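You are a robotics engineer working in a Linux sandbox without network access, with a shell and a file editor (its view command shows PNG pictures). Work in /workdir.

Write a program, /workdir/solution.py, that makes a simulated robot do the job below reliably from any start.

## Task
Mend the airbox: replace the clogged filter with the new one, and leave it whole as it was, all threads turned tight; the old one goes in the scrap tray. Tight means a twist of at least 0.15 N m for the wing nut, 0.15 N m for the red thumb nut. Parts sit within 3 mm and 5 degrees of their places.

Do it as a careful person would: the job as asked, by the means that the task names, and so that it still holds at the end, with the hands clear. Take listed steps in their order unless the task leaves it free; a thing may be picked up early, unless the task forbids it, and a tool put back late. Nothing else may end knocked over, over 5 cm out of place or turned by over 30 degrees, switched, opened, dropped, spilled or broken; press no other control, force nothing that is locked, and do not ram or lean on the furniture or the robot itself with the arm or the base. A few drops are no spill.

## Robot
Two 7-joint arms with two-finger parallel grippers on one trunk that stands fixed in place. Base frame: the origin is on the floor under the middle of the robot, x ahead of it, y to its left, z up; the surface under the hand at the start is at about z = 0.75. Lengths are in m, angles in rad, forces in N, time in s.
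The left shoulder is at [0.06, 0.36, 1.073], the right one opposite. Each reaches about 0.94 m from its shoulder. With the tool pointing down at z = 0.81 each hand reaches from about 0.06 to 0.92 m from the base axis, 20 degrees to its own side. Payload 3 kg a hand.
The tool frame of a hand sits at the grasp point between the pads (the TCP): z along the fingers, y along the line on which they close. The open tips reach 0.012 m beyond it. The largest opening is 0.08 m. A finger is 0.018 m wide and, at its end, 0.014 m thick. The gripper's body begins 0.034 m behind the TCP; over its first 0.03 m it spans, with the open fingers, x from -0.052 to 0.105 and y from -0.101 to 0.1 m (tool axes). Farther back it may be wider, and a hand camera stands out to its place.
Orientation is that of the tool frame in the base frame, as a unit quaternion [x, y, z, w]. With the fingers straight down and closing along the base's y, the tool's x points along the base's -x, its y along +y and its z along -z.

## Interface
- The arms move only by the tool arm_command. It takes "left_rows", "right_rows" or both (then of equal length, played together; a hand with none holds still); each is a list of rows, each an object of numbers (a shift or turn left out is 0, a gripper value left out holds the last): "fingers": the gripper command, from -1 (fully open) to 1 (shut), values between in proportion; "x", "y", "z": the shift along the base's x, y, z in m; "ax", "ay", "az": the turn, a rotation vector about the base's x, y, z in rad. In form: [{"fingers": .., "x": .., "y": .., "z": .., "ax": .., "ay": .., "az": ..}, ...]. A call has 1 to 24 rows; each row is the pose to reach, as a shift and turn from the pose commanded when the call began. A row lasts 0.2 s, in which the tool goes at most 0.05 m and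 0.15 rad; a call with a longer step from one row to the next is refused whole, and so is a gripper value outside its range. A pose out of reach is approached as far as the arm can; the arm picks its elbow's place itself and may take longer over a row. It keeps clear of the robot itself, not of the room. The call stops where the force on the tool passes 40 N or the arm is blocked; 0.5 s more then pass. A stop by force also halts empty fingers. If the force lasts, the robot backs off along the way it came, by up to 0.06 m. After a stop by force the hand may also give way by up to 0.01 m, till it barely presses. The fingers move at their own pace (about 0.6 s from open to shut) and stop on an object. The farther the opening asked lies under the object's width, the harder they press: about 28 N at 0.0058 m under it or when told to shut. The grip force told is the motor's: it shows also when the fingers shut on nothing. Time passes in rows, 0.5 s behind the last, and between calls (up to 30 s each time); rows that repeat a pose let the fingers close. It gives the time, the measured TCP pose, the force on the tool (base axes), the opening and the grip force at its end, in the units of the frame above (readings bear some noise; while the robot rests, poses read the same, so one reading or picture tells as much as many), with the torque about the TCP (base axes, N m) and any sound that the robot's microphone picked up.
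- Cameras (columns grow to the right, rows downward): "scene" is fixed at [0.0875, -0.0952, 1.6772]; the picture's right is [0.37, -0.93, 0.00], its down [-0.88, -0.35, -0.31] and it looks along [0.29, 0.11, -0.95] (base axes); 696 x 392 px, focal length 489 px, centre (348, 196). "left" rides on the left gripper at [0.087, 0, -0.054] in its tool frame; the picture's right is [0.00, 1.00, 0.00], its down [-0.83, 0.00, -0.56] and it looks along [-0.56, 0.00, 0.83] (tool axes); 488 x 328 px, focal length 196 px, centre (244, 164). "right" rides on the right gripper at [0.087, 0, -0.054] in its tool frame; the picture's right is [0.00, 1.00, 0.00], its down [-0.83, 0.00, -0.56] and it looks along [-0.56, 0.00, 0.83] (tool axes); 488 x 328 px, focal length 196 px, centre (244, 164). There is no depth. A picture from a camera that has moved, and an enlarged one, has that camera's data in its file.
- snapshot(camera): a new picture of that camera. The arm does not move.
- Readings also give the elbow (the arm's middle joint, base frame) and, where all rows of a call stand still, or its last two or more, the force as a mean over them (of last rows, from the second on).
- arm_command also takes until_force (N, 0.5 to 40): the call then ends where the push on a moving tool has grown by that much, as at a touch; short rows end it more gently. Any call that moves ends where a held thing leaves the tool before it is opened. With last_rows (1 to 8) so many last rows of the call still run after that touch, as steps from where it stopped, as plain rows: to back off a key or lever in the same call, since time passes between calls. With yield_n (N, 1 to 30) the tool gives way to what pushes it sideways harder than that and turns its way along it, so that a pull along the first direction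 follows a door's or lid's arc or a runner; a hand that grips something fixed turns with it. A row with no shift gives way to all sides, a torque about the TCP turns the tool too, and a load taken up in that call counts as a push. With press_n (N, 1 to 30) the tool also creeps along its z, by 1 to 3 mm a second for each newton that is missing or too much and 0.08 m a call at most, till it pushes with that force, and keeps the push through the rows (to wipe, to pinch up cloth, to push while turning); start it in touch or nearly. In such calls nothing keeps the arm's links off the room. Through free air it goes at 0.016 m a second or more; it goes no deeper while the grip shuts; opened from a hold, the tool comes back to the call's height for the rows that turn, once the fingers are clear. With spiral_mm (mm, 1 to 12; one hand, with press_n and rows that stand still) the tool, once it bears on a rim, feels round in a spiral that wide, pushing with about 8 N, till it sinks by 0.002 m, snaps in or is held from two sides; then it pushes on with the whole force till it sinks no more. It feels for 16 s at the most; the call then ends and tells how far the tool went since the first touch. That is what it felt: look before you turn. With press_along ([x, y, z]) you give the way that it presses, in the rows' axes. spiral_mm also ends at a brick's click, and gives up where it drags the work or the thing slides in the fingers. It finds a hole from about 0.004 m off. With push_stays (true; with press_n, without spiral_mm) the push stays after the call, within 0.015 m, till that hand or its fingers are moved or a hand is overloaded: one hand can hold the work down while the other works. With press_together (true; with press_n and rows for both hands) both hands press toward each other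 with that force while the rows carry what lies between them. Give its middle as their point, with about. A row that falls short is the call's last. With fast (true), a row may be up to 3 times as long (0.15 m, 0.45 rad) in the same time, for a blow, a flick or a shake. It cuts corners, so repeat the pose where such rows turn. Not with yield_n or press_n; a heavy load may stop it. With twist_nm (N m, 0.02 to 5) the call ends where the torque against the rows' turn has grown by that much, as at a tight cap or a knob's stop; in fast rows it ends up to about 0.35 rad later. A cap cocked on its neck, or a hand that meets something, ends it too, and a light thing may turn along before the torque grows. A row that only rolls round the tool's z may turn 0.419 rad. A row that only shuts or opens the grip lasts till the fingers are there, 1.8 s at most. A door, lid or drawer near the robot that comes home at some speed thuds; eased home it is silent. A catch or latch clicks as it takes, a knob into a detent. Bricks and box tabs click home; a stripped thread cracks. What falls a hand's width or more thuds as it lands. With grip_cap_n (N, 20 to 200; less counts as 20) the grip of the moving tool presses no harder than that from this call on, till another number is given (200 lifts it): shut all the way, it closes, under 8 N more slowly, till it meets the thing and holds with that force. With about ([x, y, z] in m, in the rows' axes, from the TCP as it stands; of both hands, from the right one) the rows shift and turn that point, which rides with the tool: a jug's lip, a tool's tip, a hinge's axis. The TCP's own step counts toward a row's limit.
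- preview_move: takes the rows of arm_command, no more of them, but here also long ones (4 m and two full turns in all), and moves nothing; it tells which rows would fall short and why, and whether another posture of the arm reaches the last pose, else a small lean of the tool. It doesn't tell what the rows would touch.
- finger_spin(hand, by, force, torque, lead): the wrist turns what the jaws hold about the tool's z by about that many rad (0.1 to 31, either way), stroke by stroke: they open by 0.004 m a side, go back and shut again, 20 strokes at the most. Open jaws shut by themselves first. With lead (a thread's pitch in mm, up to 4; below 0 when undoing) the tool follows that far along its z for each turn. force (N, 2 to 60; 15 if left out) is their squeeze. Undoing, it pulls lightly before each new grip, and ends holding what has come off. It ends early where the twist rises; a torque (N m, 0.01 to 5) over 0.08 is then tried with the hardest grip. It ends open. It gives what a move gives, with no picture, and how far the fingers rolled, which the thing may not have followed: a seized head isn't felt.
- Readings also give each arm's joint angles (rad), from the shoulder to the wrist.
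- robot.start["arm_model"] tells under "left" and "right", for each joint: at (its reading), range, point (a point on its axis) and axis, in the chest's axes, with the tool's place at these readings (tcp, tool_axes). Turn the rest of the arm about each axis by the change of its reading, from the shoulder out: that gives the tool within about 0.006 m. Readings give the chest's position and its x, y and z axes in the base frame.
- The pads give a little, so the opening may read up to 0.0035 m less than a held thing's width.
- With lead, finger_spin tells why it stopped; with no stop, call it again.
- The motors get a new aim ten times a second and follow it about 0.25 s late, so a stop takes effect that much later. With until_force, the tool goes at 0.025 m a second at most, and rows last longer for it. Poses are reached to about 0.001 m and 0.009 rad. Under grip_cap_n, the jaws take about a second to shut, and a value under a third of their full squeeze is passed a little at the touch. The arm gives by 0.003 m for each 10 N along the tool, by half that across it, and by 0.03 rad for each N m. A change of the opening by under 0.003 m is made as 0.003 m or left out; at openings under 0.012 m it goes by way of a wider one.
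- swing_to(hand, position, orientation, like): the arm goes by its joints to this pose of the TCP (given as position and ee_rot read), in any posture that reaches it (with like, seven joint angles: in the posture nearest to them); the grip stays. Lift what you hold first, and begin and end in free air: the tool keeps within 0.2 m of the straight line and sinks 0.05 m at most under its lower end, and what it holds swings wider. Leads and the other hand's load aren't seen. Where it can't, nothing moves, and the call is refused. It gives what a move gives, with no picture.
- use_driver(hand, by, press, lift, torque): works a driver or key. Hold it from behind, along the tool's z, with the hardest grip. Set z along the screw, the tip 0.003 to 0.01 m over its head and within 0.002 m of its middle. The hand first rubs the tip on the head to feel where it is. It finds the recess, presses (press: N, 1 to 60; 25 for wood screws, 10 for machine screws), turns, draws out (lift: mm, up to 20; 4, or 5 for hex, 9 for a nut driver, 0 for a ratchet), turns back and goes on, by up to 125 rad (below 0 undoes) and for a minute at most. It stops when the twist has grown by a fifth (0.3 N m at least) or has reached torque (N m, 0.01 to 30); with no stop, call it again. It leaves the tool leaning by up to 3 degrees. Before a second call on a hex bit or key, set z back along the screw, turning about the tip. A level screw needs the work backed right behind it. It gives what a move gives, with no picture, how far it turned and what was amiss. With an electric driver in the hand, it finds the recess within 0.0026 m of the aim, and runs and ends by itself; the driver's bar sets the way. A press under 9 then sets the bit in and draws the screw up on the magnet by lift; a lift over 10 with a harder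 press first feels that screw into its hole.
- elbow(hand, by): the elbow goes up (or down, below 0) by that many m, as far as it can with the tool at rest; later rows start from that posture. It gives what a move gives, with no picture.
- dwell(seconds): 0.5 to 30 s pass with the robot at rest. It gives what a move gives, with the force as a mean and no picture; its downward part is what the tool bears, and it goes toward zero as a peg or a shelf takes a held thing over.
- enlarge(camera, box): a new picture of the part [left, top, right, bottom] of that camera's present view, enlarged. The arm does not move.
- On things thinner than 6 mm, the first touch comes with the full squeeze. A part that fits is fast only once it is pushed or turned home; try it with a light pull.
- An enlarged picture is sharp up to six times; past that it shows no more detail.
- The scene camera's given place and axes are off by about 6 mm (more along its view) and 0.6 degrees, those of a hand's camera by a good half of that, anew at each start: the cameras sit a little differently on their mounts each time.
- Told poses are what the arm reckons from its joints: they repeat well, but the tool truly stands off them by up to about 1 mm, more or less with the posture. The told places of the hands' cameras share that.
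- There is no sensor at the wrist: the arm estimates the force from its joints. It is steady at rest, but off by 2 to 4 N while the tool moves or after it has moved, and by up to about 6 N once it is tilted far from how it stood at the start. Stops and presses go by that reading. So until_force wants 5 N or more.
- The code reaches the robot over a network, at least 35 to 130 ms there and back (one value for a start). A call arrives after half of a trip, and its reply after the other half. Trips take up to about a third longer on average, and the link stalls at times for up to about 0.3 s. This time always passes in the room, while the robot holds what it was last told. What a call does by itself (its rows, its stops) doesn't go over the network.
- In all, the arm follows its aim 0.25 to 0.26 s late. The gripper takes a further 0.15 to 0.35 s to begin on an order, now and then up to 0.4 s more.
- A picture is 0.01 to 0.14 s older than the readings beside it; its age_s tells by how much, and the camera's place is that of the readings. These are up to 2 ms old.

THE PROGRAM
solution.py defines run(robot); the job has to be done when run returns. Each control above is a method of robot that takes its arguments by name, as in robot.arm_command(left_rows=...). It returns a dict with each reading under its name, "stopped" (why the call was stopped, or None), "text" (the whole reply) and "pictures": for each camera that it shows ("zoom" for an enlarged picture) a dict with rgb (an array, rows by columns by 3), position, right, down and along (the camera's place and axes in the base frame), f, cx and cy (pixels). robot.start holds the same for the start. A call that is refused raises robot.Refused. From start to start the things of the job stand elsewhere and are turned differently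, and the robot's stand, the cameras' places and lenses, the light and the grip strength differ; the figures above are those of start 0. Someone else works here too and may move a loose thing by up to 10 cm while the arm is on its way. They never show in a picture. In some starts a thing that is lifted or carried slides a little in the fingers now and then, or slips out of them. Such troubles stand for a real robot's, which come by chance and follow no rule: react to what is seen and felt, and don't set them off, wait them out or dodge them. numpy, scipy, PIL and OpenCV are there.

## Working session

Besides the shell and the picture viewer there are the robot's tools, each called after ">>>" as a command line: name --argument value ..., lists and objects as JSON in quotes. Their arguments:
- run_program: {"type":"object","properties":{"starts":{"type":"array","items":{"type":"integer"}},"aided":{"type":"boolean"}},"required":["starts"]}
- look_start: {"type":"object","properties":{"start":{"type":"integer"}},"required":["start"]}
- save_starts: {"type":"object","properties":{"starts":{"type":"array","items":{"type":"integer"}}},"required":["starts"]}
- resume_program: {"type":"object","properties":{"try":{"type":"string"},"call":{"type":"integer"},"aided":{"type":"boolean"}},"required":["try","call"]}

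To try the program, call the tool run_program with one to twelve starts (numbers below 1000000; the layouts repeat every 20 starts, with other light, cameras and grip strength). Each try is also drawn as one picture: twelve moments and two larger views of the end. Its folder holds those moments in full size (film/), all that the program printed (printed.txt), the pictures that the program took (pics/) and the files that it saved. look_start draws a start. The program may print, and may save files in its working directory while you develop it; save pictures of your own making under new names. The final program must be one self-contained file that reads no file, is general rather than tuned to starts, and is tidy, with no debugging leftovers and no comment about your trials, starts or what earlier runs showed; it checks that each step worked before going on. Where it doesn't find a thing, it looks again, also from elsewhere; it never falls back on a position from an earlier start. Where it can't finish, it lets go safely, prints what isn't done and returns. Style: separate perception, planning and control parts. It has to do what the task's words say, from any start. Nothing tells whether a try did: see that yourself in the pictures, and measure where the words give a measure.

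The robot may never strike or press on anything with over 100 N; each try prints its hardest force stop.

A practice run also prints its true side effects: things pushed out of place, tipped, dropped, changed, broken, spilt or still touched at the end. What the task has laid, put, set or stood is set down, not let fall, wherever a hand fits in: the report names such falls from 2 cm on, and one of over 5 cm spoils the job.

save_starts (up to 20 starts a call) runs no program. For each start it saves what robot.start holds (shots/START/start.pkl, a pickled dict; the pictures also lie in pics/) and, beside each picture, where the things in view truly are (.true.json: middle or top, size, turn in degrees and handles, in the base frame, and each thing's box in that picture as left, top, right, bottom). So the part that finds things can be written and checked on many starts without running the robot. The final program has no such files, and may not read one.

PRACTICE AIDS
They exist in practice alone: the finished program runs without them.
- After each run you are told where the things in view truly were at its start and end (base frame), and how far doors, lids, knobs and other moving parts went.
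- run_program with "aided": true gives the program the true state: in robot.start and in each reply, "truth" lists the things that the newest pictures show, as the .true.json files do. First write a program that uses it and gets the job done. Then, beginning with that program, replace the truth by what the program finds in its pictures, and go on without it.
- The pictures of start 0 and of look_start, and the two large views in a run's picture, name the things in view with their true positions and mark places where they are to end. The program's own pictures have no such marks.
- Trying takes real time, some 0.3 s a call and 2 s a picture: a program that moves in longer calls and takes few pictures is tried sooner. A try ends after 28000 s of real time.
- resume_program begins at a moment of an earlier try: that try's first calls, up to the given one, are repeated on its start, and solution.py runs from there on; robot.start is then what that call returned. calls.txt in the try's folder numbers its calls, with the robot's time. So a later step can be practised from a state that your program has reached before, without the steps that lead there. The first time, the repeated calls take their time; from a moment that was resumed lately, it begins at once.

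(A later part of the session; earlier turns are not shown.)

```bash
cd /workdir; cat src/6_job.py
```

```text
# ----------------------------------------------------------------------------
# Looking: where the camera goes, and what its pictures tell about the world
# ----------------------------------------------------------------------------

SURVEY = [(0.42, -0.2, 1.1, 0, 0.3), (0.42, 0.03, 1.1, 0, 0.3), (0.36, -0.1, 1.15, 0, 0.15), (0.48, 0.12, 1.1, 0.5, 0.3),
          (0.4, -0.18, 1.12, -0.5, 0.3)]
SEEN = 0.48  # the least likeness of a thing that is really there


class Eyes:
    def __init__(self, camera, pilot):
        self.camera, self.pilot, self.arm, self.world = camera, pilot, pilot.arm, pilot.world

    def view(self):
        world, tool = self.world, self.arm.pose
        riders = [(fingers_model(self.arm.opening), tool)]
        if world.held:
            riders.append((world.held.model, tool * world.hold))
        return self.camera.view(riders, [(thing.model, pose) for thing, pose in world.obstacles()])

    def survey(self):
        """Find the closed box, calibrate the camera on it, and find all else on the bench."""
        arm, world = self.arm, self.world
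        for count in (2, 5, 5):
            arm.move(np.r_[arm.aim.p[:2], 1.12, 0, 0])
            views = []
            for place in SURVEY[:count]:
                arm.move(place)
                views.append(self.view())
            box, score = find_closed_box(world.cover.model, views)
            if score > SEEN and self.calibrate_on(box, views) and self.find_surroundings(views):
                for part in world.parts:
                    if part is not world.new_filter:
                        world.put_inside(part)
                return
        raise Failure("the airbox and the things round it were not all found")

    def calibrate_on(self, box, far_views):
        arm, world = self.arm, self.world
        views = {0: list(far_views), 1: [], 2: []}
        for y, z, quarters in ((0, 0.18, 0), (0, 0.09, 0), (0, 0.09, 2), (0, 0.09, 1), (STUD_Y, 0.07, 0), (-STUD_Y, 0.07, 0)):
            yaw = box.yaw + quarters * np.pi / 2
            if abs(yaw - arm.aim_yaw) > 1:
                arm.roll(yaw)
            arm.move(np.r_[box.apply((0, y, z)), yaw, 0])
            view = self.view()
            views[quarters] += [view, self.camera.close_up(view, box.apply((0, 0, 0.02)), 0.045)]
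        error, box, score = calibrate(views[0], views[2], views[1], world.cover.model, box)
        note("calibrated", error.p * 1000, score)
        if score > 0.27:
            self.camera.error, world.housing.pose = error, box.moved((0, 0, -RIM))
        return score > 0.27

    def find_surroundings(self, views):
        world, box = self.world, self.world.housing.pose
        tray, tray_score = find_coloured(world.tray.model, views, BENCH)
        new_filter, filter_score = find_coloured(world.new_filter.model, views, BENCH)
        if min(tray_score, filter_score) < SEEN:
            return False
        corner, corner_score = find_bench_corner(views, box, tray)
        leaflet, leaflet_score = search(world.leaflet.model, views, Pose(box.p + (0.28, 0, 0)), 0.18, 0.35)
        note("surroundings", tray_score, filter_score, corner_score, leaflet_score)
        if corner_score < 0.12 or leaflet_score < 0.25:
            return False
        world.tray.pose, world.new_filter.pose, world.corner, world.leaflet.pose = tray, new_filter, corner, leaflet
        return True

    def close_ups(self, view, thing, pose):
        """The view, with enlarged pictures of what tells most about the thing's place."""
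        world = self.world
        if thing is world.housing:
            balls = [(pose.apply((0, y, 0.076)), 0.02) for y in (-STUD_Y, STUD_Y)]
        elif thing is world.cover:
            balls = [(pose.apply((0, 0, 0.02)), 0.04)]
        else:
            balls = [(pose.apply((0, 0, 0.7 * thing.model.height)), thing.model.radius + 0.008)] * (thing is not world.tray)
        return [view] + [self.camera.close_up(view, *ball) for ball in balls if view.shows(ball[0])]

    def sight(self, thing, view=None, span=0.012, swing=0.35):
        """Look for the thing on its level, near where it is thought to be, and note its pose. True if it is seen."""
        world, view = self.world, view or self.view()

        def stud_unseen(pose):
            tips = pose.apply([(0, y, SIDE_STUD_TOP) for y in (-STUD_Y, STUD_Y)])
            return float(thing is world.housing and not view.sample(view.clear(), tips).all())

        def near(views, guess):
            return search(thing.model, views, guess, 0.004, 0.003 / thing.model.radius, 0.0005)

        wide = search(thing.model, [view], thing.pose, span, np.pi if thing is world.wing_nut else swing, handicap=stud_unseen)
        pose, score = max(wide, near([view], thing.pose), key=lambda f: f[1])
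        if score > 0.2:
            pose, score = near(self.close_ups(view, thing, pose), pose)
        note("sight", thing, pose, score)
        unmoved = np.linalg.norm(pose.p - thing.pose.p) < 0.003 and abs(wrap(pose.yaw - thing.pose.yaw)) < 0.03
        seen = score > SEEN - 0.12 * unmoved
        if seen:
            world.update(thing, pose)
        return seen

    def locate(self, thing, view=None):
        """Update the thing's pose. True if it was where it was thought to be, so that the hand has not moved."""
        if self.sight(thing, view):
            return True
        self.hunt(thing)
        return False

    def check_box(self):
        """See where the box stands now."""
        box = self.world.housing.pose
        self.pilot.travel((*box.apply((0.02, 0, 0.17)), box.yaw, 0))
        if not self.sight(self.world.box, span=0.02):
            self.hunt(self.world.box)

    def hunt(self, thing):
        """Look from several places for a thing that is not where it was, or may not lie as it did."""
        world = self.world
        note("HUNT", thing)
        print(f"Looking for the {thing.name}.")
        if thing in (world.box, world.housing, world.tray):
            found = self.hunt_standing(thing)
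        elif thing in world.inside:
            found = self.hunt_standing(world.box) and self.examine(thing, thing.middle) or self.hunt_part(thing)
        else:
            found = self.hunt_part(thing)
        if not found:
            raise Failure(f"the {thing.name} was not found")

    def hunt_standing(self, thing):
        """For a thing that can only have been shifted and turned on the bench."""
        return any(self.pilot.try_travel(place) and self.sight(thing, span=0.13, swing=np.pi)
                   for place in plan_lookouts(self.world, thing, thing.middle, (0.19, 0.24))[:4])

    def hunt_part(self, part):
        """For a part that may lie anywhere and anyhow."""
        tried = []
        for place, point in plan_search(self.world, part):
            for clue in self.clues(part, self.view(), point)[:3] if self.pilot.try_travel(place) else ():
                if sum(np.linalg.norm(clue - other) < 0.016 + 0.3 * part.model.radius for other in tried) < 2:
                    tried.append(clue)
                    if self.examine(part, clue):
                        return True
        return False

    def patches(self, part, view, z):
        """Places on the level z where the view shows patches of the part's colour that nothing known accounts for."""
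        known = [(thing.model, pose) for thing, pose in self.world.obstacles(part) if thing is not self.world.tray]
        area = np.pi * part.model.radius ** 2
        return blobs(view, part.model.tint, z, 0.04 * area, 4 * area, known)

    def clues(self, part, view, point):
        """Where the view, which looks at the point, suggests the middle of the part; likeliest first."""
        world, model = self.world, part.model.detailed
        if model.tint:
            hits = [world.first_hit(view.pose.p, place, part) for place in self.patches(part, view, BENCH + model.middle[2])]
            clues = [view.at_height(view.project(hit), hit[2] + model.middle[2]) if thing else hit
                     for hit, thing in hits if thing is not world.leaflet]
            clues = sorted((c for c in clues if world.has_room_for(part, c)), key=lambda c: np.linalg.norm(c - point))
        else:
            bench = np.r_[point[:2], BENCH]
            levels = [(bench, 0.16, [0.002]), (world.seat(part).p, 0.09, [0, 0.008, 0.016]),
                      (bench, 0.07, np.arange(0.012, world.top_near(point, model.radius + 0.04, part) - BENCH + 0.013, 0.01))]
            found = [search_lying(model, [view], base + model.middle, model.rests[:1], span, heights, 0.004,
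                                  lambda pose: world.has_room_for(part, pose.apply(model.middle)))
                     for base, span, heights in levels if view.shows(base)]
            found.sort(key=lambda f: 0.7 * np.linalg.norm((f[0].p - point)[:2]) - f[1])
            clues = [pose.apply(model.middle) for pose, score in found if score > 0.2]
        note("clues", part, np.round(clues, 3).tolist(), peek=True)
        return clues

    def examine(self, part, point):
        """Look at the point from two sides for the part, however it lies, and note its pose. True if it is there."""
        world, model, views, marks = self.world, part.model.detailed, [], []
        span, sure = 0.012 + 0.3 * model.radius, 0.6 if model.tint else 0.44 if part is world.cover else 0.53
        for place in plan_lookouts(world, part, point, model.radius + np.array([0.08, 0.12, 0.17]))[:6]:
            if len(views) < 2 and self.pilot.try_travel(place):
                view = self.view()
                patches = self.patches(part, view, point[2]) if part in world.nuts else []
                near = [p for p in patches if np.linalg.norm(p - point) < 0.05]
                marks.append(near[0] if near else point)
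                radius = model.radius + span + np.linalg.norm(marks[-1] - point) / 2
                views.append(self.camera.close_up(view, (marks[-1] + point) / 2, radius))
        if not views:
            return False
        seen, miss = crossing([view.pose.p for view in views], marks)
        if len(views) == 2 and miss < 0.005 and np.linalg.norm(seen - point) < 0.06:
            point = seen
        for _ in range(2):
            pose, score = search_lying(model, views, point, model.rests, span, np.arange(-0.6, 0.61, 0.15) * span,
                                       max(0.0015, model.radius / 30), partial(world.could_lie, part))
            note("examined", part, pose, pose.tilt, point.round(4).tolist(), score)
            if score < 0.7 * sure or np.abs(pose.apply(model.middle) - point).max() < 0.5 * span:
                break
            point = pose.apply(model.middle)
        if score < sure:
            return False
        if pose.tilt < 0.15:
            flat = Pose.level(*pose.p[:2], BENCH if abs(pose.p[2] - BENCH) < 0.003 else pose.p[2], pose.yaw)
            flat = refine(model, flat, views, ON_A_LEVEL if model.symmetry else ON_A_LEVEL_ROUND, 0.001)
            if likeness(model, flat, views)[0] > score - 0.04:
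                pose = flat
        world.found(part, pose)
        return True

    def measure_hold(self, view):
        """Find how the part lies in the fingers. True if it is seen there."""
        world, tool = self.world, self.arm.pose
        part = world.held
        views = self.close_ups(view, part, tool * world.hold)
        rolls = (-0.15, 0, 0.15) if part is world.wing_nut else [0]
        for span in (0.006, 0.016):
            pose, score = search_in_hand(part.model, views, tool, world.hold, rolls, span)
            note("hold", part, pose, score, tool.inverse() * pose)
            if score > SEEN:
                world.hold = tool.inverse() * pose
                return True
        return False

    def measure_stud(self, view, tip):
        pose, score = search(stud_model(), [self.camera.close_up(view, tip, 0.01)], Pose(tip), 0.003, step=0.0003)
        note("stud", (pose.p - tip) * 1000, score)
        return pose.p if score > SEEN else tip

    def rise_of(self, nut):
        """How far the nut stands over its seat, seen from over it and after a quarter turn; None if it is not on its stud."""
        arm, seat = self.arm, Pose((*nut.pose.p[:2], self.world.seat(nut).p[2]), nut.pose.R)
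        views = self.close_ups(self.view(), nut, seat)
        arm.roll(arm.aim_yaw + np.copysign(np.pi / 2, arm.middle_yaw - arm.aim_yaw))
        views += self.close_ups(self.view(), nut, seat)
        pose, score = search_on_stud(nut.model, views, seat, np.pi / 2)
        note("rise", nut, pose, score, pose.p[2] - seat.p[2])
        if score < SEEN or np.linalg.norm((pose.p - self.world.seat(nut).p)[:2]) > 0.004:
            return None
        nut.pose = pose
        return pose.p[2] - seat.p[2]


# ----------------------------------------------------------------------------
# Handling: taking parts, setting them down and fitting them
# ----------------------------------------------------------------------------


class Hand:
    """Takes parts from where they were last seen, and sets them down by feel."""

    def __init__(self, pilot):
        self.pilot, self.arm, self.world = pilot, pilot.arm, pilot.world
        self.in_doubt = False  # whether the held part may lie in the fingers otherwise than thought

    def hover_over(self, part, failed=()):
        """Bring the hand to a little short of the best grip that it can get to. Gives that grip."""
        grips = [place for place, _ in plan_grips(self.world, part, failed)[:8]]
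        if not grips:
            raise Failure(f"the {part.name} lies where the hand cannot get at it")
        return grips[self.pilot.travel_to_any([backed(grip, HOVER) for grip in grips])]

    def close_in(self, grip):
        """Go on to the grip with the fingers ready. True if the hand got there; else it has gone back."""
        arm = self.arm
        if arm.roll(grip[3]) and arm.move(backed(grip, 0.022), step=0.005, until_force=8):
            arm.settle_on(grip, step=0.004, until_force=8)
        if np.linalg.norm(arm.pose.p - grip[:3]) < 0.003:
            return True
        arm.move(backed(grip, HOVER))
        return False

    def grasp(self, part):
        """Grip the part and lift it clear. True if it is in the fingers; else the hand has gone back."""
        arm, world = self.arm, self.world
        arm.grip(part.width + 0.009 if part.spread else 0.0)
        if not self.pilot.grips(part):
            arm.grip(part.ready)
            arm.back_off(HOVER)
            return False
        under_studs = BENCH + MIDDLE_STUD_TOP - part.model.lowest(part.pose)
        lift = max(0.025, (under_studs + 0.012) * world.over_box(part.pose.p))
        self.in_doubt = part.pose.tilt > 0.15 or abs(arm.opening - part.width) > 0.0035
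        world.take(part, gripped(part, arm.pose.inverse() * part.pose))
        self.pilot.checked(arm.back_off(lift, step=0.012))
        return True

    def let_go(self, level):
        """Open the fingers and rise. The part is taken to stand upright on the level, where it was left."""
< truncated lines 285-430 >
..., 0.0)
                    eyes.locate(tray)
                    return world.in_tray(part)
            except Blocked:
                if world.held is None:
                    raise
        raise Failure(f"the {part.name} does not go into the tray")

    def aim_at_stud(self):
        """Bring the held part over its stud, and measure both. Gives the stud's tip, or None if the part hides too much."""
        world, eyes = self.world, self.eyes
        part = world.held
        for _ in range(5):
            box = world.housing.pose
            over = world.stud_tip(part) + (box.R @ (0.08, 0, 0.05) if part is world.cover else 0.025 * UP)
            self.pilot.travel((*over + world.hold.p[2] * UP, box.yaw, 0))
            view = eyes.view()
            if not eyes.sight(world.box, view):
                if part is world.cover:
                    return None
                eyes.hunt(world.box)
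            elif abs(wrap(world.housing.pose.yaw - box.yaw)) < 0.1:
                eyes.measure_hold(view)
                tip = world.stud_tip(part)
                return eyes.measure_stud(view, tip) if part in world.nuts else tip
        raise Failure("the box does not stay in its place")

    def fit(self, level):
        """Put the held part over its stud and lower it to the level. False if it does not go on as it is held."""
        arm, world, checked = self.arm, self.world, self.pilot.checked
        part = world.held
        for spiral in (0.0015, 0.0025, 0.0035):
            tip = self.aim_at_stud() if fit_for_stud(part, world.hold) else None
            if tip is None or not fit_for_stud(part, world.hold):
                return False
            yaw = world.housing.pose.yaw - wrap((Pose(R=DOWN) * world.hold).yaw, np.pi) * (part is world.cover)
            place = setting_place(part, world.hold, tip, yaw)
            checked(arm.move(raised(place, 0.018)))
            entered = (checked(arm.move(raised(place, 0.009), until_force=8))
                       and checked(arm.settle_on(raised(place, 0.003), until_force=8))
                       and checked(arm.settle_on(raised(place, -0.004), until_force=6, step=0.0015)))
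            gap = self.press_down(level) if entered else self.gap_over(level)
            note("fit", part, gap, (arm.pose.p - place[:3])[:2] * 1000)
            if gap > 0.002:
                checked(arm.feel_in(spiral))
                gap = self.gap_over(level) if self.gap_over(level) < 0.002 else self.press_down(level)
                note("felt", part, gap, (arm.pose.p - place[:3])[:2] * 1000)
            if -0.0035 < gap < 0.002:
                return True
            checked(arm.rise(place[2] + 0.015 - arm.aim.p[2], 0.01))
        return False

    def install(self):
        """Fit the held part, or else set it aside to take it afresh. True if it is seen in its place."""
        world, eyes = self.world, self.eyes
        part = world.held
        level = world.seat(part).p[2] + LOOSE * (part in world.nuts)
        if self.in_doubt or not self.fit(level):
            self.in_doubt = True
            self.park()
            eyes.check_box()
            return False
        self.let_go(level)
        world.put_inside(part, part.pose)
        if part in world.nuts and eyes.rise_of(part) is None:
            eyes.hunt(part)
        elif part not in world.nuts:
            eyes.locate(part)
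        return part in world.inside and abs(part.pose.p[2] - level) < 0.003

    def carry(self, part, deliver, good_enough=lambda: False):
        """Take the part and deliver it; take it again where that fails, unless it has come to lie well enough."""
        for _ in range(10):
            try:
                self.pick(part)
                if deliver():
                    return
            except Slipped:
                note("SLIPPED", part, self.arm.pose.p, peek=True)
                self.let_go(BENCH)
                self.eyes.hunt(part)
            if good_enough():
                return
        raise Failure(f"the {part.name} could not be put in its place")

    def set_aside(self, part, avoid=()):
        world = self.world
        self.carry(part, partial(self.park, avoid), lambda: not avoid and part not in world.inside and stands_free(world, part))


# ----------------------------------------------------------------------------
# Threads
# ----------------------------------------------------------------------------

PITCH = 0.001 / (2 * np.pi)  # metres that a nut travels for each radian
LOOSE = 0.0062  # how high a nut lies over its seat when it is off the thread
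SEATED = 0.0035  # the most that a seated nut may seem to stand over its seat
TIGHT = 0.15


class Spanner:
    """Turns nuts with the fingers. The box stands loose on the bench, so the hand leans on it while it twists hard."""

    def __init__(self, handler):
        self.handler, self.eyes, self.arm, self.world = handler, handler.eyes, handler.arm, handler.world

    def reach(self, nut):
        """Bring the fingers round the nut. The wing nut is turned by its hub, with the wings between the fingers."""
        self.handler.reach_for(nut, [], np.pi / 2 * nut.flat_sided)

    def grip_point(self, nut, rise):
        return np.r_[nut.pose.p[:2], self.world.seat(nut).p[2] + nut.grip_z + np.clip(rise, 0, LOOSE)]

    def stroke(self, nut, way):
        """The hand's yaw at the start of the next stroke, and its sweep; way is 1 to undo, -1 to do up."""
        arm = self.arm
        if not nut.flat_sided:
            return arm.middle_yaw - 2 * way, 4.0 * way
        start = arm.middle_yaw - 0.8 * way
        start += wrap(arm.aim_yaw - start, np.pi)
        return start, arm.middle_yaw + way * np.pi / 2 - start

    def leave(self, nut):
        """Let go of the nut, and see where the box and the nut now are.

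        Gives its rise, which is endless if it is off its stud.
        """
        arm = self.arm
        arm.grip(nut.ready)
        arm.rise(HOVER)
        yaw = arm.aim_yaw + np.pi / 2
        self.eyes.check_box()
        nut.pose = Pose.level(*nut.pose.p, yaw)
        for _ in range(3):
            self.handler.hover_over(nut)
            rise = self.eyes.rise_of(nut)
            if rise is not None:
                return rise
            self.eyes.hunt(nut)
            if nut not in self.world.inside:
                return np.inf
        raise Failure(f"the {nut.name} is not seen on its stud")

    def pull(self):
        """The force that it takes to raise the gripped nut a little."""
        arm = self.arm
        before = arm.push
        arm.rise(0.004, 0.002)
        force = before - arm.push
        arm.rise(-0.004, 0.002)
        return force

    def unscrew(self, nut):
        """Turn the nut through the thread's whole length, until it looks and feels loose on its stud."""
        arm = self.arm
        for attempt in range(4):
            self.reach(nut)
            rise, (start, sweep) = 0.0, self.stroke(nut, 1)
            going = (arm.regrip(nut.ready, self.grip_point(nut, rise), start)
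                     and arm.twist_through([0.0] + steps(0, 0.6, 0.08) + steps(0.6, sweep, 0.3), 15))
            arm.ease_off()
            while going and (rise := rise + sweep * PITCH) < LOOSE + 6 * PITCH:
                start, sweep = self.stroke(nut, 1)
                going = arm.regrip(nut.ready, self.grip_point(nut, rise + 2 * PITCH), start, sweep)
            pull = self.pull() if going else np.inf
            note("pull", nut, pull)
            if self.leave(nut) > LOOSE - 0.002 and (pull < 5 + 0.5 * attempt or nut not in self.world.inside):
                return
        raise Failure(f"the {nut.name} does not come loose")

    def run_down(self, nut, rise, until):
        """Spin the free nut down to that rise, or until it resists. False if a stroke was stopped."""
        arm, felt = self.arm, []
        while rise > until + 0.3 * PITCH and not (len(felt) > 2 and min(felt[-2:]) > np.median(felt[:-2]) + 0.18):
            start, sweep = self.stroke(nut, -1)
            sweep = max(sweep, (until - rise) / PITCH)
            point = self.grip_point(nut, rise - 2 * PITCH)
            if rise < LOOSE - 2 * PITCH:
                going = arm.regrip(nut.ready, point, start, sweep, lean=4)
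            else:
                going = arm.regrip(nut.ready, point, start) and arm.twist_through([0.0] + steps(0, sweep, 0.25), 6)
            if not going:
                return False
            rise += sweep * PITCH
            felt.append(arm.felt_twist())
        note("spun", nut, np.round(felt, 2).tolist(), arm.push)
        arm.ease_off()
        return True

    def idle_twists(self, nut):
        """What the twist reads while the open hand rolls as it does in tightening."""
        arm, felt = self.arm, []
        arm.grip(nut.ready)
        for _ in range(6):
            arm.twist_through([-0.08] * 2)
            felt.append(arm.felt_twist())
        arm.roll(arm.aim_yaw + 0.48)
        return felt

    def take_hold(self, nut, rise):
        """Grip the nut afresh for tightening. Gives how far the hand can then roll."""
        self.arm.ease_off()
        start, sweep = self.stroke(nut, -1)
        self.arm.regrip(nut.ready, self.grip_point(nut, rise), start)
        return 0.4 - sweep

    def tighten(self, nut, rise):
        """Turn the nut in small steps until it resists. Gives the twist that it then bears."""
        arm, idle = self.arm, self.idle_twists(nut)
        felt, twists, zero, left = [], np.zeros(4), np.median(idle), 0.0
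        while rise > -8 * PITCH and np.sum(twists > 0.1) < 20 and twists[-4:].mean() < (0.27 if nut.flat_sided else 0.19):
            if left <= 0:
                left = self.take_hold(nut, rise)
            angle = 0.07 if twists[-1] > 0.08 else 0.14
            if not arm.twist_through([-angle] * 2, 11):
                break
            rise, left = rise - angle * PITCH, left - angle
            felt.append(arm.felt_twist())
            zero = np.median(idle + felt[:-8])
            twists = np.r_[np.zeros(4), felt - zero]
            note("step", nut, rise / PITCH, twists[-1], arm.twist, arm.push, arm.pose.p[2], peek=twists[-1] > 0.08)
            if arm.pose.p[2] < self.grip_point(nut, rise)[2] - 0.002:
                if not nut.flat_sided and twists[-3:].mean() > 0.08:
                    break
                left = 0.0
        twist = twists[-4:].mean()
        if not nut.flat_sided and twist < 0.26:
            twist = max(twist, self.wring(nut, zero))
        arm.ease_off()
        return twist

    def wring(self, nut, zero):
        """The last of the turn for a round nut.

        The pads pass on more twist the less the hand leans, and most in a brisk roll.
        """
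        arm, twists = self.arm, []
        self.take_hold(nut, 0.0)
        for lean in (8, 7, 6, 5, 4, 3, 3):
            arm.twist_through([-0.08] * 2, lean)
            twists.append(arm.felt_twist() - zero)
            note("step", nut, 99.0, twists[-1], arm.twist, arm.push, arm.pose.p[2], peek=True)
            if len(twists) > 3 and np.mean(twists[-4:]) > 0.25:
                break
        else:
            arm.twist_through([-0.25] * 2, 4)
            note("brisk", nut)
        return np.mean(twists[-4:])

    def screw_down(self, nut):
        """Gives the twist that the nut was tightened to, or None if it has to be put on its stud again."""
        rise, margin = LOOSE, 3.5 * PITCH
        for _ in range(4):
            self.reach(nut)
            twist = self.tighten(nut, min(rise, margin)) if self.run_down(nut, rise, margin) else 0.0
            note("done", nut, twist, peek=True)
            rise, margin = max(self.leave(nut), 0.0), 16 * PITCH
            if nut not in self.world.inside:
                return None
            if twist > TIGHT + 0.02:
                if rise < SEATED:
                    return twist
                self.unscrew(nut)
                return None
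        if rise > SEATED:
            raise Failure(f"the {nut.name} does not screw down")
        return twist


# ----------------------------------------------------------------------------
# The job
# ----------------------------------------------------------------------------


class Job:
    """The right hand does the work; the left one waits aside until it has to fetch something."""

    def __init__(self, robot):
        self.robot, self.world = robot, World()
        right, left = (Pilot(Arm(robot, side), self.world) for side in ("right", "left"))
        self.handler = Handler(Eyes(Camera(robot, "right"), right), Hand(left))
        self.spanner = Spanner(self.handler)
        self.undone = []

    def get_ready(self):
        """Take the left arm out of the way, and look the bench over."""
        left = self.handler.helper.arm
        left.move(np.r_[left.aim.p[:2], RESTS["left"][2], left.aim_yaw, 0])
        left.move(RESTS["left"])
        self.handler.eyes.survey()

    def take_off(self, part):
        if part in self.world.nuts:
            self.spanner.unscrew(part)
        self.handler.set_aside(part)

    def scrap(self, part):
        self.handler.carry(part, self.handler.scrap)

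    def put_on(self, part):
        self.handler.carry(part, self.handler.install)

    def screw_on(self, nut):
        for _ in range(3):
            self.put_on(nut)
            twist = self.spanner.screw_down(nut)
            if twist is not None:
                print(f"The {nut.name} bears {twist:.2f} N m.")
                if twist < TIGHT:
                    self.undone.append(f"tighten the {nut.name}")
                return
        raise Failure(f"the {nut.name} does not take its thread")

    def steps(self):
        """(what is to be done, how, with which part), in order."""
        world = self.world
        off = (*world.thumb_nuts, world.cover, world.wing_nut, world.plate)
        on = (world.new_filter, world.plate, world.wing_nut, world.cover, *world.thumb_nuts)
        return ([("find the parts", self.get_ready)]
                + [(f"take off the {part.name}", partial(self.take_off, part)) for part in off]
                + [("put the clogged filter in the tray", partial(self.scrap, world.old_filter))]
                + [(f"fit the {part.name}", partial(self.screw_on if part in world.nuts else self.put_on, part))
                   for part in on])

    def run(self):
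        to_do = self.steps()
        try:
            while to_do:
                note("STEP", 13 - len(to_do))
                to_do[0][1]()
                del to_do[0]
        except Exception as trouble:
            note("TROUBLE", traceback.format_exc())
            print(f"Stopped: {trouble}.")
        self.undone += [words for words, _ in to_do]
        print(f"Not done: {'; '.join(self.undone)}." if self.undone else "The airbox is mended.")
        with suppress(Failure, self.robot.Refused):
            self.handler.withdraw()


def run(robot):
    Job(robot).run()
```

```bash
cd /workdir; sed -n 280,435p src/6_job.py
```

```text
        self.pilot.checked(arm.back_off(lift, step=0.012))
        return True

    def let_go(self, level):
        """Open the fingers and rise. The part is taken to stand upright on the level, where it was left."""
        arm, world = self.arm, self.world
        part, pose = world.held, arm.pose * world.hold
        part.pose, world.held = Pose.level(*pose.p[:2], level, pose.yaw), None
        arm.grip(0.008 if part.spread else part.ready)
        arm.rise(HOVER)

    def gap_over(self, level):
        return self.world.held.model.lowest(self.arm.pose * self.world.hold) - level

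    def press_down(self, level):
        """Lower the held part until it bears. Gives how far it then is over the level."""
        arm, checked = self.arm, self.pilot.checked
        if self.gap_over(level) < 0.006 or checked(arm.rise(0.004 - self.gap_over(level), 0.005, until_force=7)):
            checked(arm.rise(-0.0045 - self.gap_over(level), 0.0013, until_force=6))
        return self.gap_over(level)

    def set_down(self, point, yaw, tolerance=0.004):
        """Set the held part down on the point. True if it bore at just that height."""
        arm, world = self.arm, self.world
        self.pilot.travel(raised(setting_place(world.held, world.hold, point, yaw), 0.035))
        gap = self.press_down(point[2])
        if gap > tolerance:
            self.pilot.checked(arm.rise(0.01))
            gap = self.press_down(point[2])
        note("down", world.held, gap, arm.place.round(3).tolist(), (arm.pose * world.hold).tilt)
        if gap > tolerance:
            self.pilot.checked(arm.rise(HOVER))
            raise Blocked
        self.let_go(point[2])
        return gap < 0.004

    def park(self, avoid=()):
        """Set the held part down on a free spot. True if it stands there."""
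        part, tried = self.world.held, []
        while len(tried) < 4 and (spot := plan_parking(self.world, [*avoid, *tried])):
            try:
                return self.set_down(*spot, tolerance=0.004 + 0.007 * len(tried))
            except Blocked:
                if self.world.held is None:
                    raise
                tried.append((spot[0], 0.07))
        raise Failure(f"there is no room to put the {part.name} down")

    def withdraw(self):
        """Set down what the hand still holds, and take the hand clear."""
        arm, world = self.arm, self.world
        if world.held:
            with suppress(Failure, Slipped):
                self.park()
        if world.held:
            arm.rise(BENCH - arm.pose.p[2], 0.005, until_force=7)
            self.let_go(BENCH)
        elif arm.squeeze > 10:
            arm.grip(arm.opening + 0.012)
        if world.corner is None or not self.pilot.try_travel(RESTS[arm.side]):
            arm.rise(max(BENCH + 0.24 - arm.pose.p[2], 0), until_force=15)

    def fetch(self, part):
        """Bring the part to where the other hand, which waits meanwhile, gets at it."""
        world = self.world
        other, world.side = world.side, self.arm.side
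        try:
            self.arm.grip(part.ready)
            if self.close_in(self.hover_over(part)) and self.grasp(part):
                if part in world.nuts:  # laid down as it is held: an upright hand needs least room
                    world.hold = part.usual_hold()
                self.park()
        except Slipped:
            self.let_go(BENCH)
        finally:
            self.withdraw()
            world.side = other


class Handler(Hand):
    """The working hand, which looks before and after all that it does. Its helper is the other hand."""

    def __init__(self, eyes, helper):
        super().__init__(eyes.pilot)
        self.eyes, self.helper = eyes, helper

    def make_room(self, part):
        """While the hand cannot get at the part, move a neighbour aside or have the helper fetch it."""
        for _ in range(3):
            if plan_grips(self.world, part):
                return
            if other := in_the_way(self.world, part):
                note("MAKE ROOM", other)
                self.set_aside(other, [(part.middle, 0.11 + other.model.radius)])
            else:
                note("MAKE ROOM helper")
                self.pilot.travel(RESTS[self.arm.side])
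                self.helper.fetch(part)
                self.eyes.hunt(part)

    def reach_for(self, part, failed, roll=0.0):
        """Find the part and bring the open fingers round it. Gives the grip; those that do not work are added to the failed."""
        arm, eyes, hunted = self.arm, self.eyes, bool(failed)
        for _ in range(6):
            self.make_room(part)
            if abs(arm.opening - part.ready) > 0.003:
                arm.grip(part.ready)
            if arm.askew:
                self.pilot.start_afresh()
            self.hover_over(part, failed)
            if part.pose.tilt > 0.05 or eyes.sight(part) or hunted:
                grip = self.hover_over(part, failed) + (0, 0, 0, roll, 0)
                note("grip", part, grip.round(3).tolist())
                if self.close_in(grip):
                    return grip
                failed.append(grip)
            eyes.hunt(part)
            hunted = True
        raise Failure(f"the hand did not get round the {part.name}")

    def pick(self, part):
        failed = []
        for _ in range(4):
            grip = self.reach_for(part, failed)
            if self.grasp(part):
                return
            failed.append(grip)
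            self.eyes.hunt(part)
        raise Failure(f"the {part.name} could not be gripped")

    def set_down(self, point, yaw, tolerance=0.004):
        """Set the held part down on the point, and see how it lies. True if it stands there as it was set."""
        world, eyes = self.world, self.eyes
        part = world.held
        self.pilot.travel(raised(setting_place(part, world.hold, point, yaw), HOVER))
        sure = eyes.measure_hold(eyes.view()) and not self.in_doubt and abs(upright_pitch(world.hold)) < 0.3
        if super().set_down(point, yaw, tolerance) and sure:
            return eyes.locate(part)
        if not eyes.examine(part, part.middle):
            eyes.hunt(part)
        return False

    def scrap(self):
        """Set the held part into the tray. True if it is seen in there."""
        world, eyes = self.world, self.eyes
        part, tray = world.held, world.tray
        for _ in range(4):
            self.pilot.travel((*tray.pose.p[:2], BENCH + 0.11, 0, 0))
            try:
                if eyes.locate(tray):
                    self.set_down(tray.pose.p + 0.004 * UP, 0.0)
                    eyes.locate(tray)
                    return world.in_tray(part)
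            except Blocked:
                if world.held is None:
                    raise
```

```bash
cd /workdir; cat src/5_control.py src/1_geometry.py
```

```text
# ----------------------------------------------------------------------------
# Control
# ----------------------------------------------------------------------------

FULL_OPENING = 0.08
ROLL_ROW = 0.405
WRIST_MIDDLE = -0.785
GIVE = 0.0003  # metres that the arm gives for each newton along the tool
ROLL_GIVE = 0.03  # radians that it gives for each newton metre


class Failure(Exception):
    """The job cannot go on."""


class Blocked(Failure):
    """There is no way to where the hand should go."""

    def __str__(self):
        return "no safe way for the hand"


class Slipped(Exception):
    """The held part has left the fingers."""


def steps(start, end, most):
    """Even steps from start (left out) to end."""
    return np.linspace(start, end, int(np.ceil(abs(end - start) / most)) + 1)[1:].tolist()


def finger_command(opening):
    return float(np.clip(1 - 2 * opening / FULL_OPENING, -1, 1))


class Arm:
    """One arm, with its last readings and the pose that it is commanded to (aim, aim_yaw)."""

    def __init__(self, robot, side):
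        self.robot, self.side = robot, side
        self.read(robot.start)
        self.aim, self.aim_yaw = self.pose, self.yaw

    def read(self, reply):
        def value(name):
            return np.array(reply[f"{self.side}_{name}"], float)

        self.pose = Pose(value("position"), Rotation.from_quat(value("ee_rot")).as_matrix())
        self.push, self.twist = value("contact_force")[2], value("moment")[2]
        self.opening, self.squeeze = float(value("grip_width")), float(value("grip_force"))
        self.stopped = reply.get("stopped")
        self.joints = q = value("joint angles")
        rough = (q[0] + q[2] - q[4] - q[6]) * (1 if self.side == "right" else -1)
        self.yaw = rough + wrap(self.pose.yaw - rough)
        self.middle_yaw = self.yaw + q[6] - WRIST_MIDDLE

    @property
    def place(self):
        """The aim as (x, y, z, yaw, pitch)."""
        pitch = pitch_of(self.aim)
        return np.r_[self.aim.p, self.aim_yaw, pitch * (abs(pitch) > 0.02)]

    def command(self, rows, goal, goal_yaw, **options):
        """Play the rows. True if they ran to their end."""
        self.read(self.robot.arm_command(**{f"{self.side}_rows": rows}, **options))
        self.aim, self.aim_yaw = goal, goal_yaw
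        short = np.linalg.norm(self.pose.p - goal.p) > 0.012 or abs(self.yaw - goal_yaw) > 0.1
        if self.stopped or short:
            self.aim, self.aim_yaw = self.pose, self.yaw
        return not (self.stopped or short)

    def wait(self, seconds):
        self.read(self.robot.dwell(seconds=seconds))

    def trust_readings(self):
        """In free air the hand stands at its aim: drop an aim that has strayed from the readings."""
        if np.abs(self.pose.p - self.aim.p).max() > 0.0013:
            self.aim, self.aim_yaw = self.pose, self.yaw

    def move(self, goal, step=0.035, **options):
        """Go straight to the place, in rows of at most step metres. True if nothing stopped the hand."""
        start, goal = self.place, np.asarray(goal, float)
        count = int(np.ceil(max(np.linalg.norm((goal - start)[:3]) / step, np.abs(goal - start)[3:].sum() / 0.135, 1)))
        places = np.linspace(start, goal, count + 1)[1:]
        for first in range(0, count, 20):
            rows = []
            for place in places[first:first + 20]:
                pose = hand_pose(place[:3], *place[3:])
                values = np.r_[pose.p - self.aim.p, turn_vector(pose.R @ self.aim.R.T)]
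                rows.append(dict(zip(("x", "y", "z", "ax", "ay", "az"), values.tolist())))
            if not self.command(rows, pose, place[3], **options):
                return False
        return True

    def settle_on(self, goal, **options):
        """Like move, but it makes up for how far the hand now stands beside its aim."""
        return self.move(goal + np.r_[np.clip(self.aim.p - self.pose.p, -0.0015, 0.0015), 0, 0], **options)

    def rise(self, height, step=0.015, **options):
        return self.move(raised(self.place, height), step, **options)

    def back_off(self, distance, step=0.015):
        return self.move(backed(self.place, distance), step)

    def roll(self, yaw):
        """Turn the hand about the upright through the TCP."""
        if self.place[4]:
            return self.move(np.r_[self.place[:3], yaw, self.place[4]])
        angle = yaw - self.aim_yaw
        rows = [{"az": a} for a in steps(0, angle, ROLL_ROW)]
        return abs(angle) < 1e-3 or self.command(rows, self.aim.moved(spin=(0, 0, angle)), yaw)

    @property
    def askew(self):
        """Has the upper arm wandered round its own axis? That costs reach."""
        return abs(self.joints[2]) > 1.0

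    def keep_elbow_up(self):
        if abs(np.sin(self.joints[1]) * np.sin(self.joints[2])) > 0.12:
            with suppress(self.robot.Refused):
                self.read(self.robot.elbow(hand=self.side, by=0.3))

    def straighten(self):
        """Go back to the posture with the elbow over the line from shoulder to hand. The hand strays a little on the way."""
        place = self.place * MIRROR[self.side]
        bearing = np.arctan2(*(place[:2] - SHOULDER)[::-1])
        like = [bearing, 0, 0, self.joints[3], 0, self.joints[5], bearing - place[3]]
        try:
            self.read(self.robot.swing_to(hand=self.side, position=self.aim.p.tolist(), like=np.array(like).tolist(),
                                          orientation=Rotation.from_matrix(self.aim.R).as_quat().tolist()))
        except self.robot.Refused:
            return
        self.aim, self.aim_yaw = self.pose, self.yaw

    def grip(self, opening):
        self.command([{"fingers": finger_command(opening)}], self.aim, self.aim_yaw)

    def regrip(self, opening, position, yaw, sweep=0.0, lean=0.0):
        """In one call: go to the position, open, roll to the yaw, shut, and roll by the sweep, leaning with that force."""
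        shift = dict(zip("xyz", (position - self.aim.p).tolist()))
        back, sink = yaw - self.aim_yaw, lean * GIVE
        rows = [shift, {**shift, "fingers": finger_command(opening)}]
        rows += [{**shift, "az": a} for a in steps(0, back, ROLL_ROW)]
        rows += [{**shift, "az": back, "fingers": 1}]
        rows += [{**shift, "z": shift["z"] - sink, "az": a} for a in steps(back, back + sweep, ROLL_ROW)]
        return self.command(rows, Pose(position - sink * UP, turn((0, 0, back + sweep)) @ self.aim.R), yaw + sweep)

    def twist_through(self, angles, lean=None):
        """Roll through the angles, while the hand leans on the work with that force or keeps its height."""
        sink = 0.0 if lean is None else self.aim.p[2] - self.pose.p[2] + lean * GIVE
        return self.command([{"az": a, "z": -sink} for a in angles], self.aim.moved(-sink * UP, (0, 0, angles[-1])),
                            self.aim_yaw + angles[-1])

    def ease_off(self):
        """Stop leaning on the work."""
        self.twist_through([0.0], 0)

    def felt_twist(self):
        """The torque against a clockwise roll, but for an offset: from its reading and from how far the wrist lags."""
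        return (self.twist + 2 * (self.yaw - self.aim_yaw) / ROLL_GIVE) / 3

    def feel_in(self, width):
        """Feel round with what the hand holds, which bears on a rim, in a spiral of that width, until it sinks in."""
        self.command([{}, {}], self.aim, self.aim_yaw, press_n=8, spiral_mm=1000 * width)
        self.aim, self.aim_yaw = self.pose, self.yaw


class Pilot:
    """Moves the working hand clear of all that is known, and watches over what it holds."""

    def __init__(self, arm, world):
        self.arm, self.world = arm, world

    def grips(self, part):
        """Do the fingers stand on something that may be the part?"""
        if part.spread:
            return abs(self.arm.opening - part.width) < 0.0035
        return 0.004 < self.arm.opening < part.ready - 0.004

    def checked(self, went):
        """Pass on how a move ended, unless the held part is gone."""
        part = self.world.held
        if part and not (self.grips(part) and (part.spread or self.arm.squeeze > 10)):
            self.arm.wait(1.5)
            if not self.grips(part):
                print(f"The {part.name} has slipped out of the fingers.")
                raise Slipped
        return went

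    def follow(self, way):
        """Go from place to place, in short legs between which the elbow is kept up."""
        arm = self.arm
        for corner in way:
            if np.linalg.norm(corner[:3] - arm.aim.p) < 0.01 and abs(corner[3] - arm.aim_yaw) > 0.5 and not arm.place[4]:
                if not self.checked(arm.roll(corner[3])):
                    return False
            start = arm.place
            leg = 0.08 if max(abs(start[4]), abs(corner[4])) > 0.15 else 0.36
            length = max(np.linalg.norm((corner - start)[:3]), np.abs(corner - start)[3:].sum() / 4.5)
            for share in steps(0, 1, leg / length) if length > 0.0005 else ():
                if not self.checked(arm.move(start + share * (corner - start), step=0.03)):
                    return False
                arm.keep_elbow_up()
                arm.trust_readings()
        return True

    def try_travel(self, goal):
        """Go to the place over or round all that is known. False if there is no way."""
        arm, world, goal = self.arm, self.world, np.array(goal, float)
        if (np.abs(goal - arm.place) < (0.012, 0.012, 0.012, 0.1, 0.1)).all() and self.follow([goal]):
            return True
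        for margin in (0.015, 0.03, 0.05):
            way = route(world, world.obstacles(), hand_balls(arm.opening, world.held, world.hold), arm.place, goal, margin)
            if way is None:
                return False
            if self.follow(way):
                return True
        return False

    def start_afresh(self):
        """Go up into free air and straighten the arm there."""
        if not self.try_travel(free_air(self.world)):
            self.checked(self.arm.rise(0.04, until_force=15))
            self.try_travel(free_air(self.world))
        if self.arm.pose.p[2] > BENCH + 0.2:
            self.arm.straighten()
            note("straightened", self.arm.joints)

    def travel_to_any(self, goals):
        """Go to the first of the places to which there is a way. Gives its number."""
        for afresh in (False, True):
            if afresh:
                self.start_afresh()
            for k, goal in enumerate(goals):
                if self.try_travel(goal):
                    return k
        raise Blocked

    def travel(self, goal):
        self.travel_to_any([goal])

from contextlib import suppress
from functools import partial
from itertools import product

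import cv2
import numpy as np
from scipy.spatial import cKDTree
from scipy.spatial.transform import Rotation

# ----------------------------------------------------------------------------
# Geometry
# ----------------------------------------------------------------------------


def turn(vector):
    """Rotation matrix of a rotation vector."""
    return cv2.Rodrigues(np.asarray(vector, float))[0]


def turn_vector(matrix):
    return Rotation.from_matrix(matrix).as_rotvec()


def wrap(angle, period=2 * np.pi):
    return (angle + period / 2) % period - period / 2


class Pose:
    """A rigid frame: origin p, axes as the columns of R."""

    def __init__(self, p=(0, 0, 0), R=None):
        self.p = np.array(p, float)
        self.R = np.eye(3) if R is None else np.array(R, float)

    @staticmethod
    def level(x, y, z, yaw=0.0):
        return Pose((x, y, z), turn((0, 0, yaw)))

    def __mul__(self, other):
        return Pose(self.p + self.R @ other.p, self.R @ other.R)

    def inverse(self):
        return Pose(-self.R.T @ self.p, self.R.T)

    def apply(self, points):
        return np.asarray(points, float) @ self.R.T + self.p

    def local(self, points):
        return (np.asarray(points, float) - self.p) @ self.R

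    def moved(self, shift=(0, 0, 0), spin=(0, 0, 0)):
        """Shifted along, and turned in place about, the outer axes."""
        return Pose(self.p + shift, turn(spin) @ self.R)

    @property
    def yaw(self):
        """Heading of the y axis, 0 along the outer y."""
        return float(np.arctan2(-self.R[0, 1], self.R[1, 1]))

    @property
    def tilt(self):
        return float(np.arccos(np.clip(self.R[2, 2], -1, 1)))


DOWN = np.diag([-1.0, 1.0, -1.0])
UP = np.array([0.0, 0.0, 1.0])


def hand_pose(position, yaw, pitch=0.0):
    """Fingers down, rolled to the yaw and pitched about their closing line; a pitch over 0 raises the camera."""
    return Pose(position, turn((0, 0, yaw)) @ turn((0, pitch, 0)) @ DOWN)


def pitch_of(hand):
    return float(np.arctan2(hand.R[2, 0], -hand.R[2, 2]))
```

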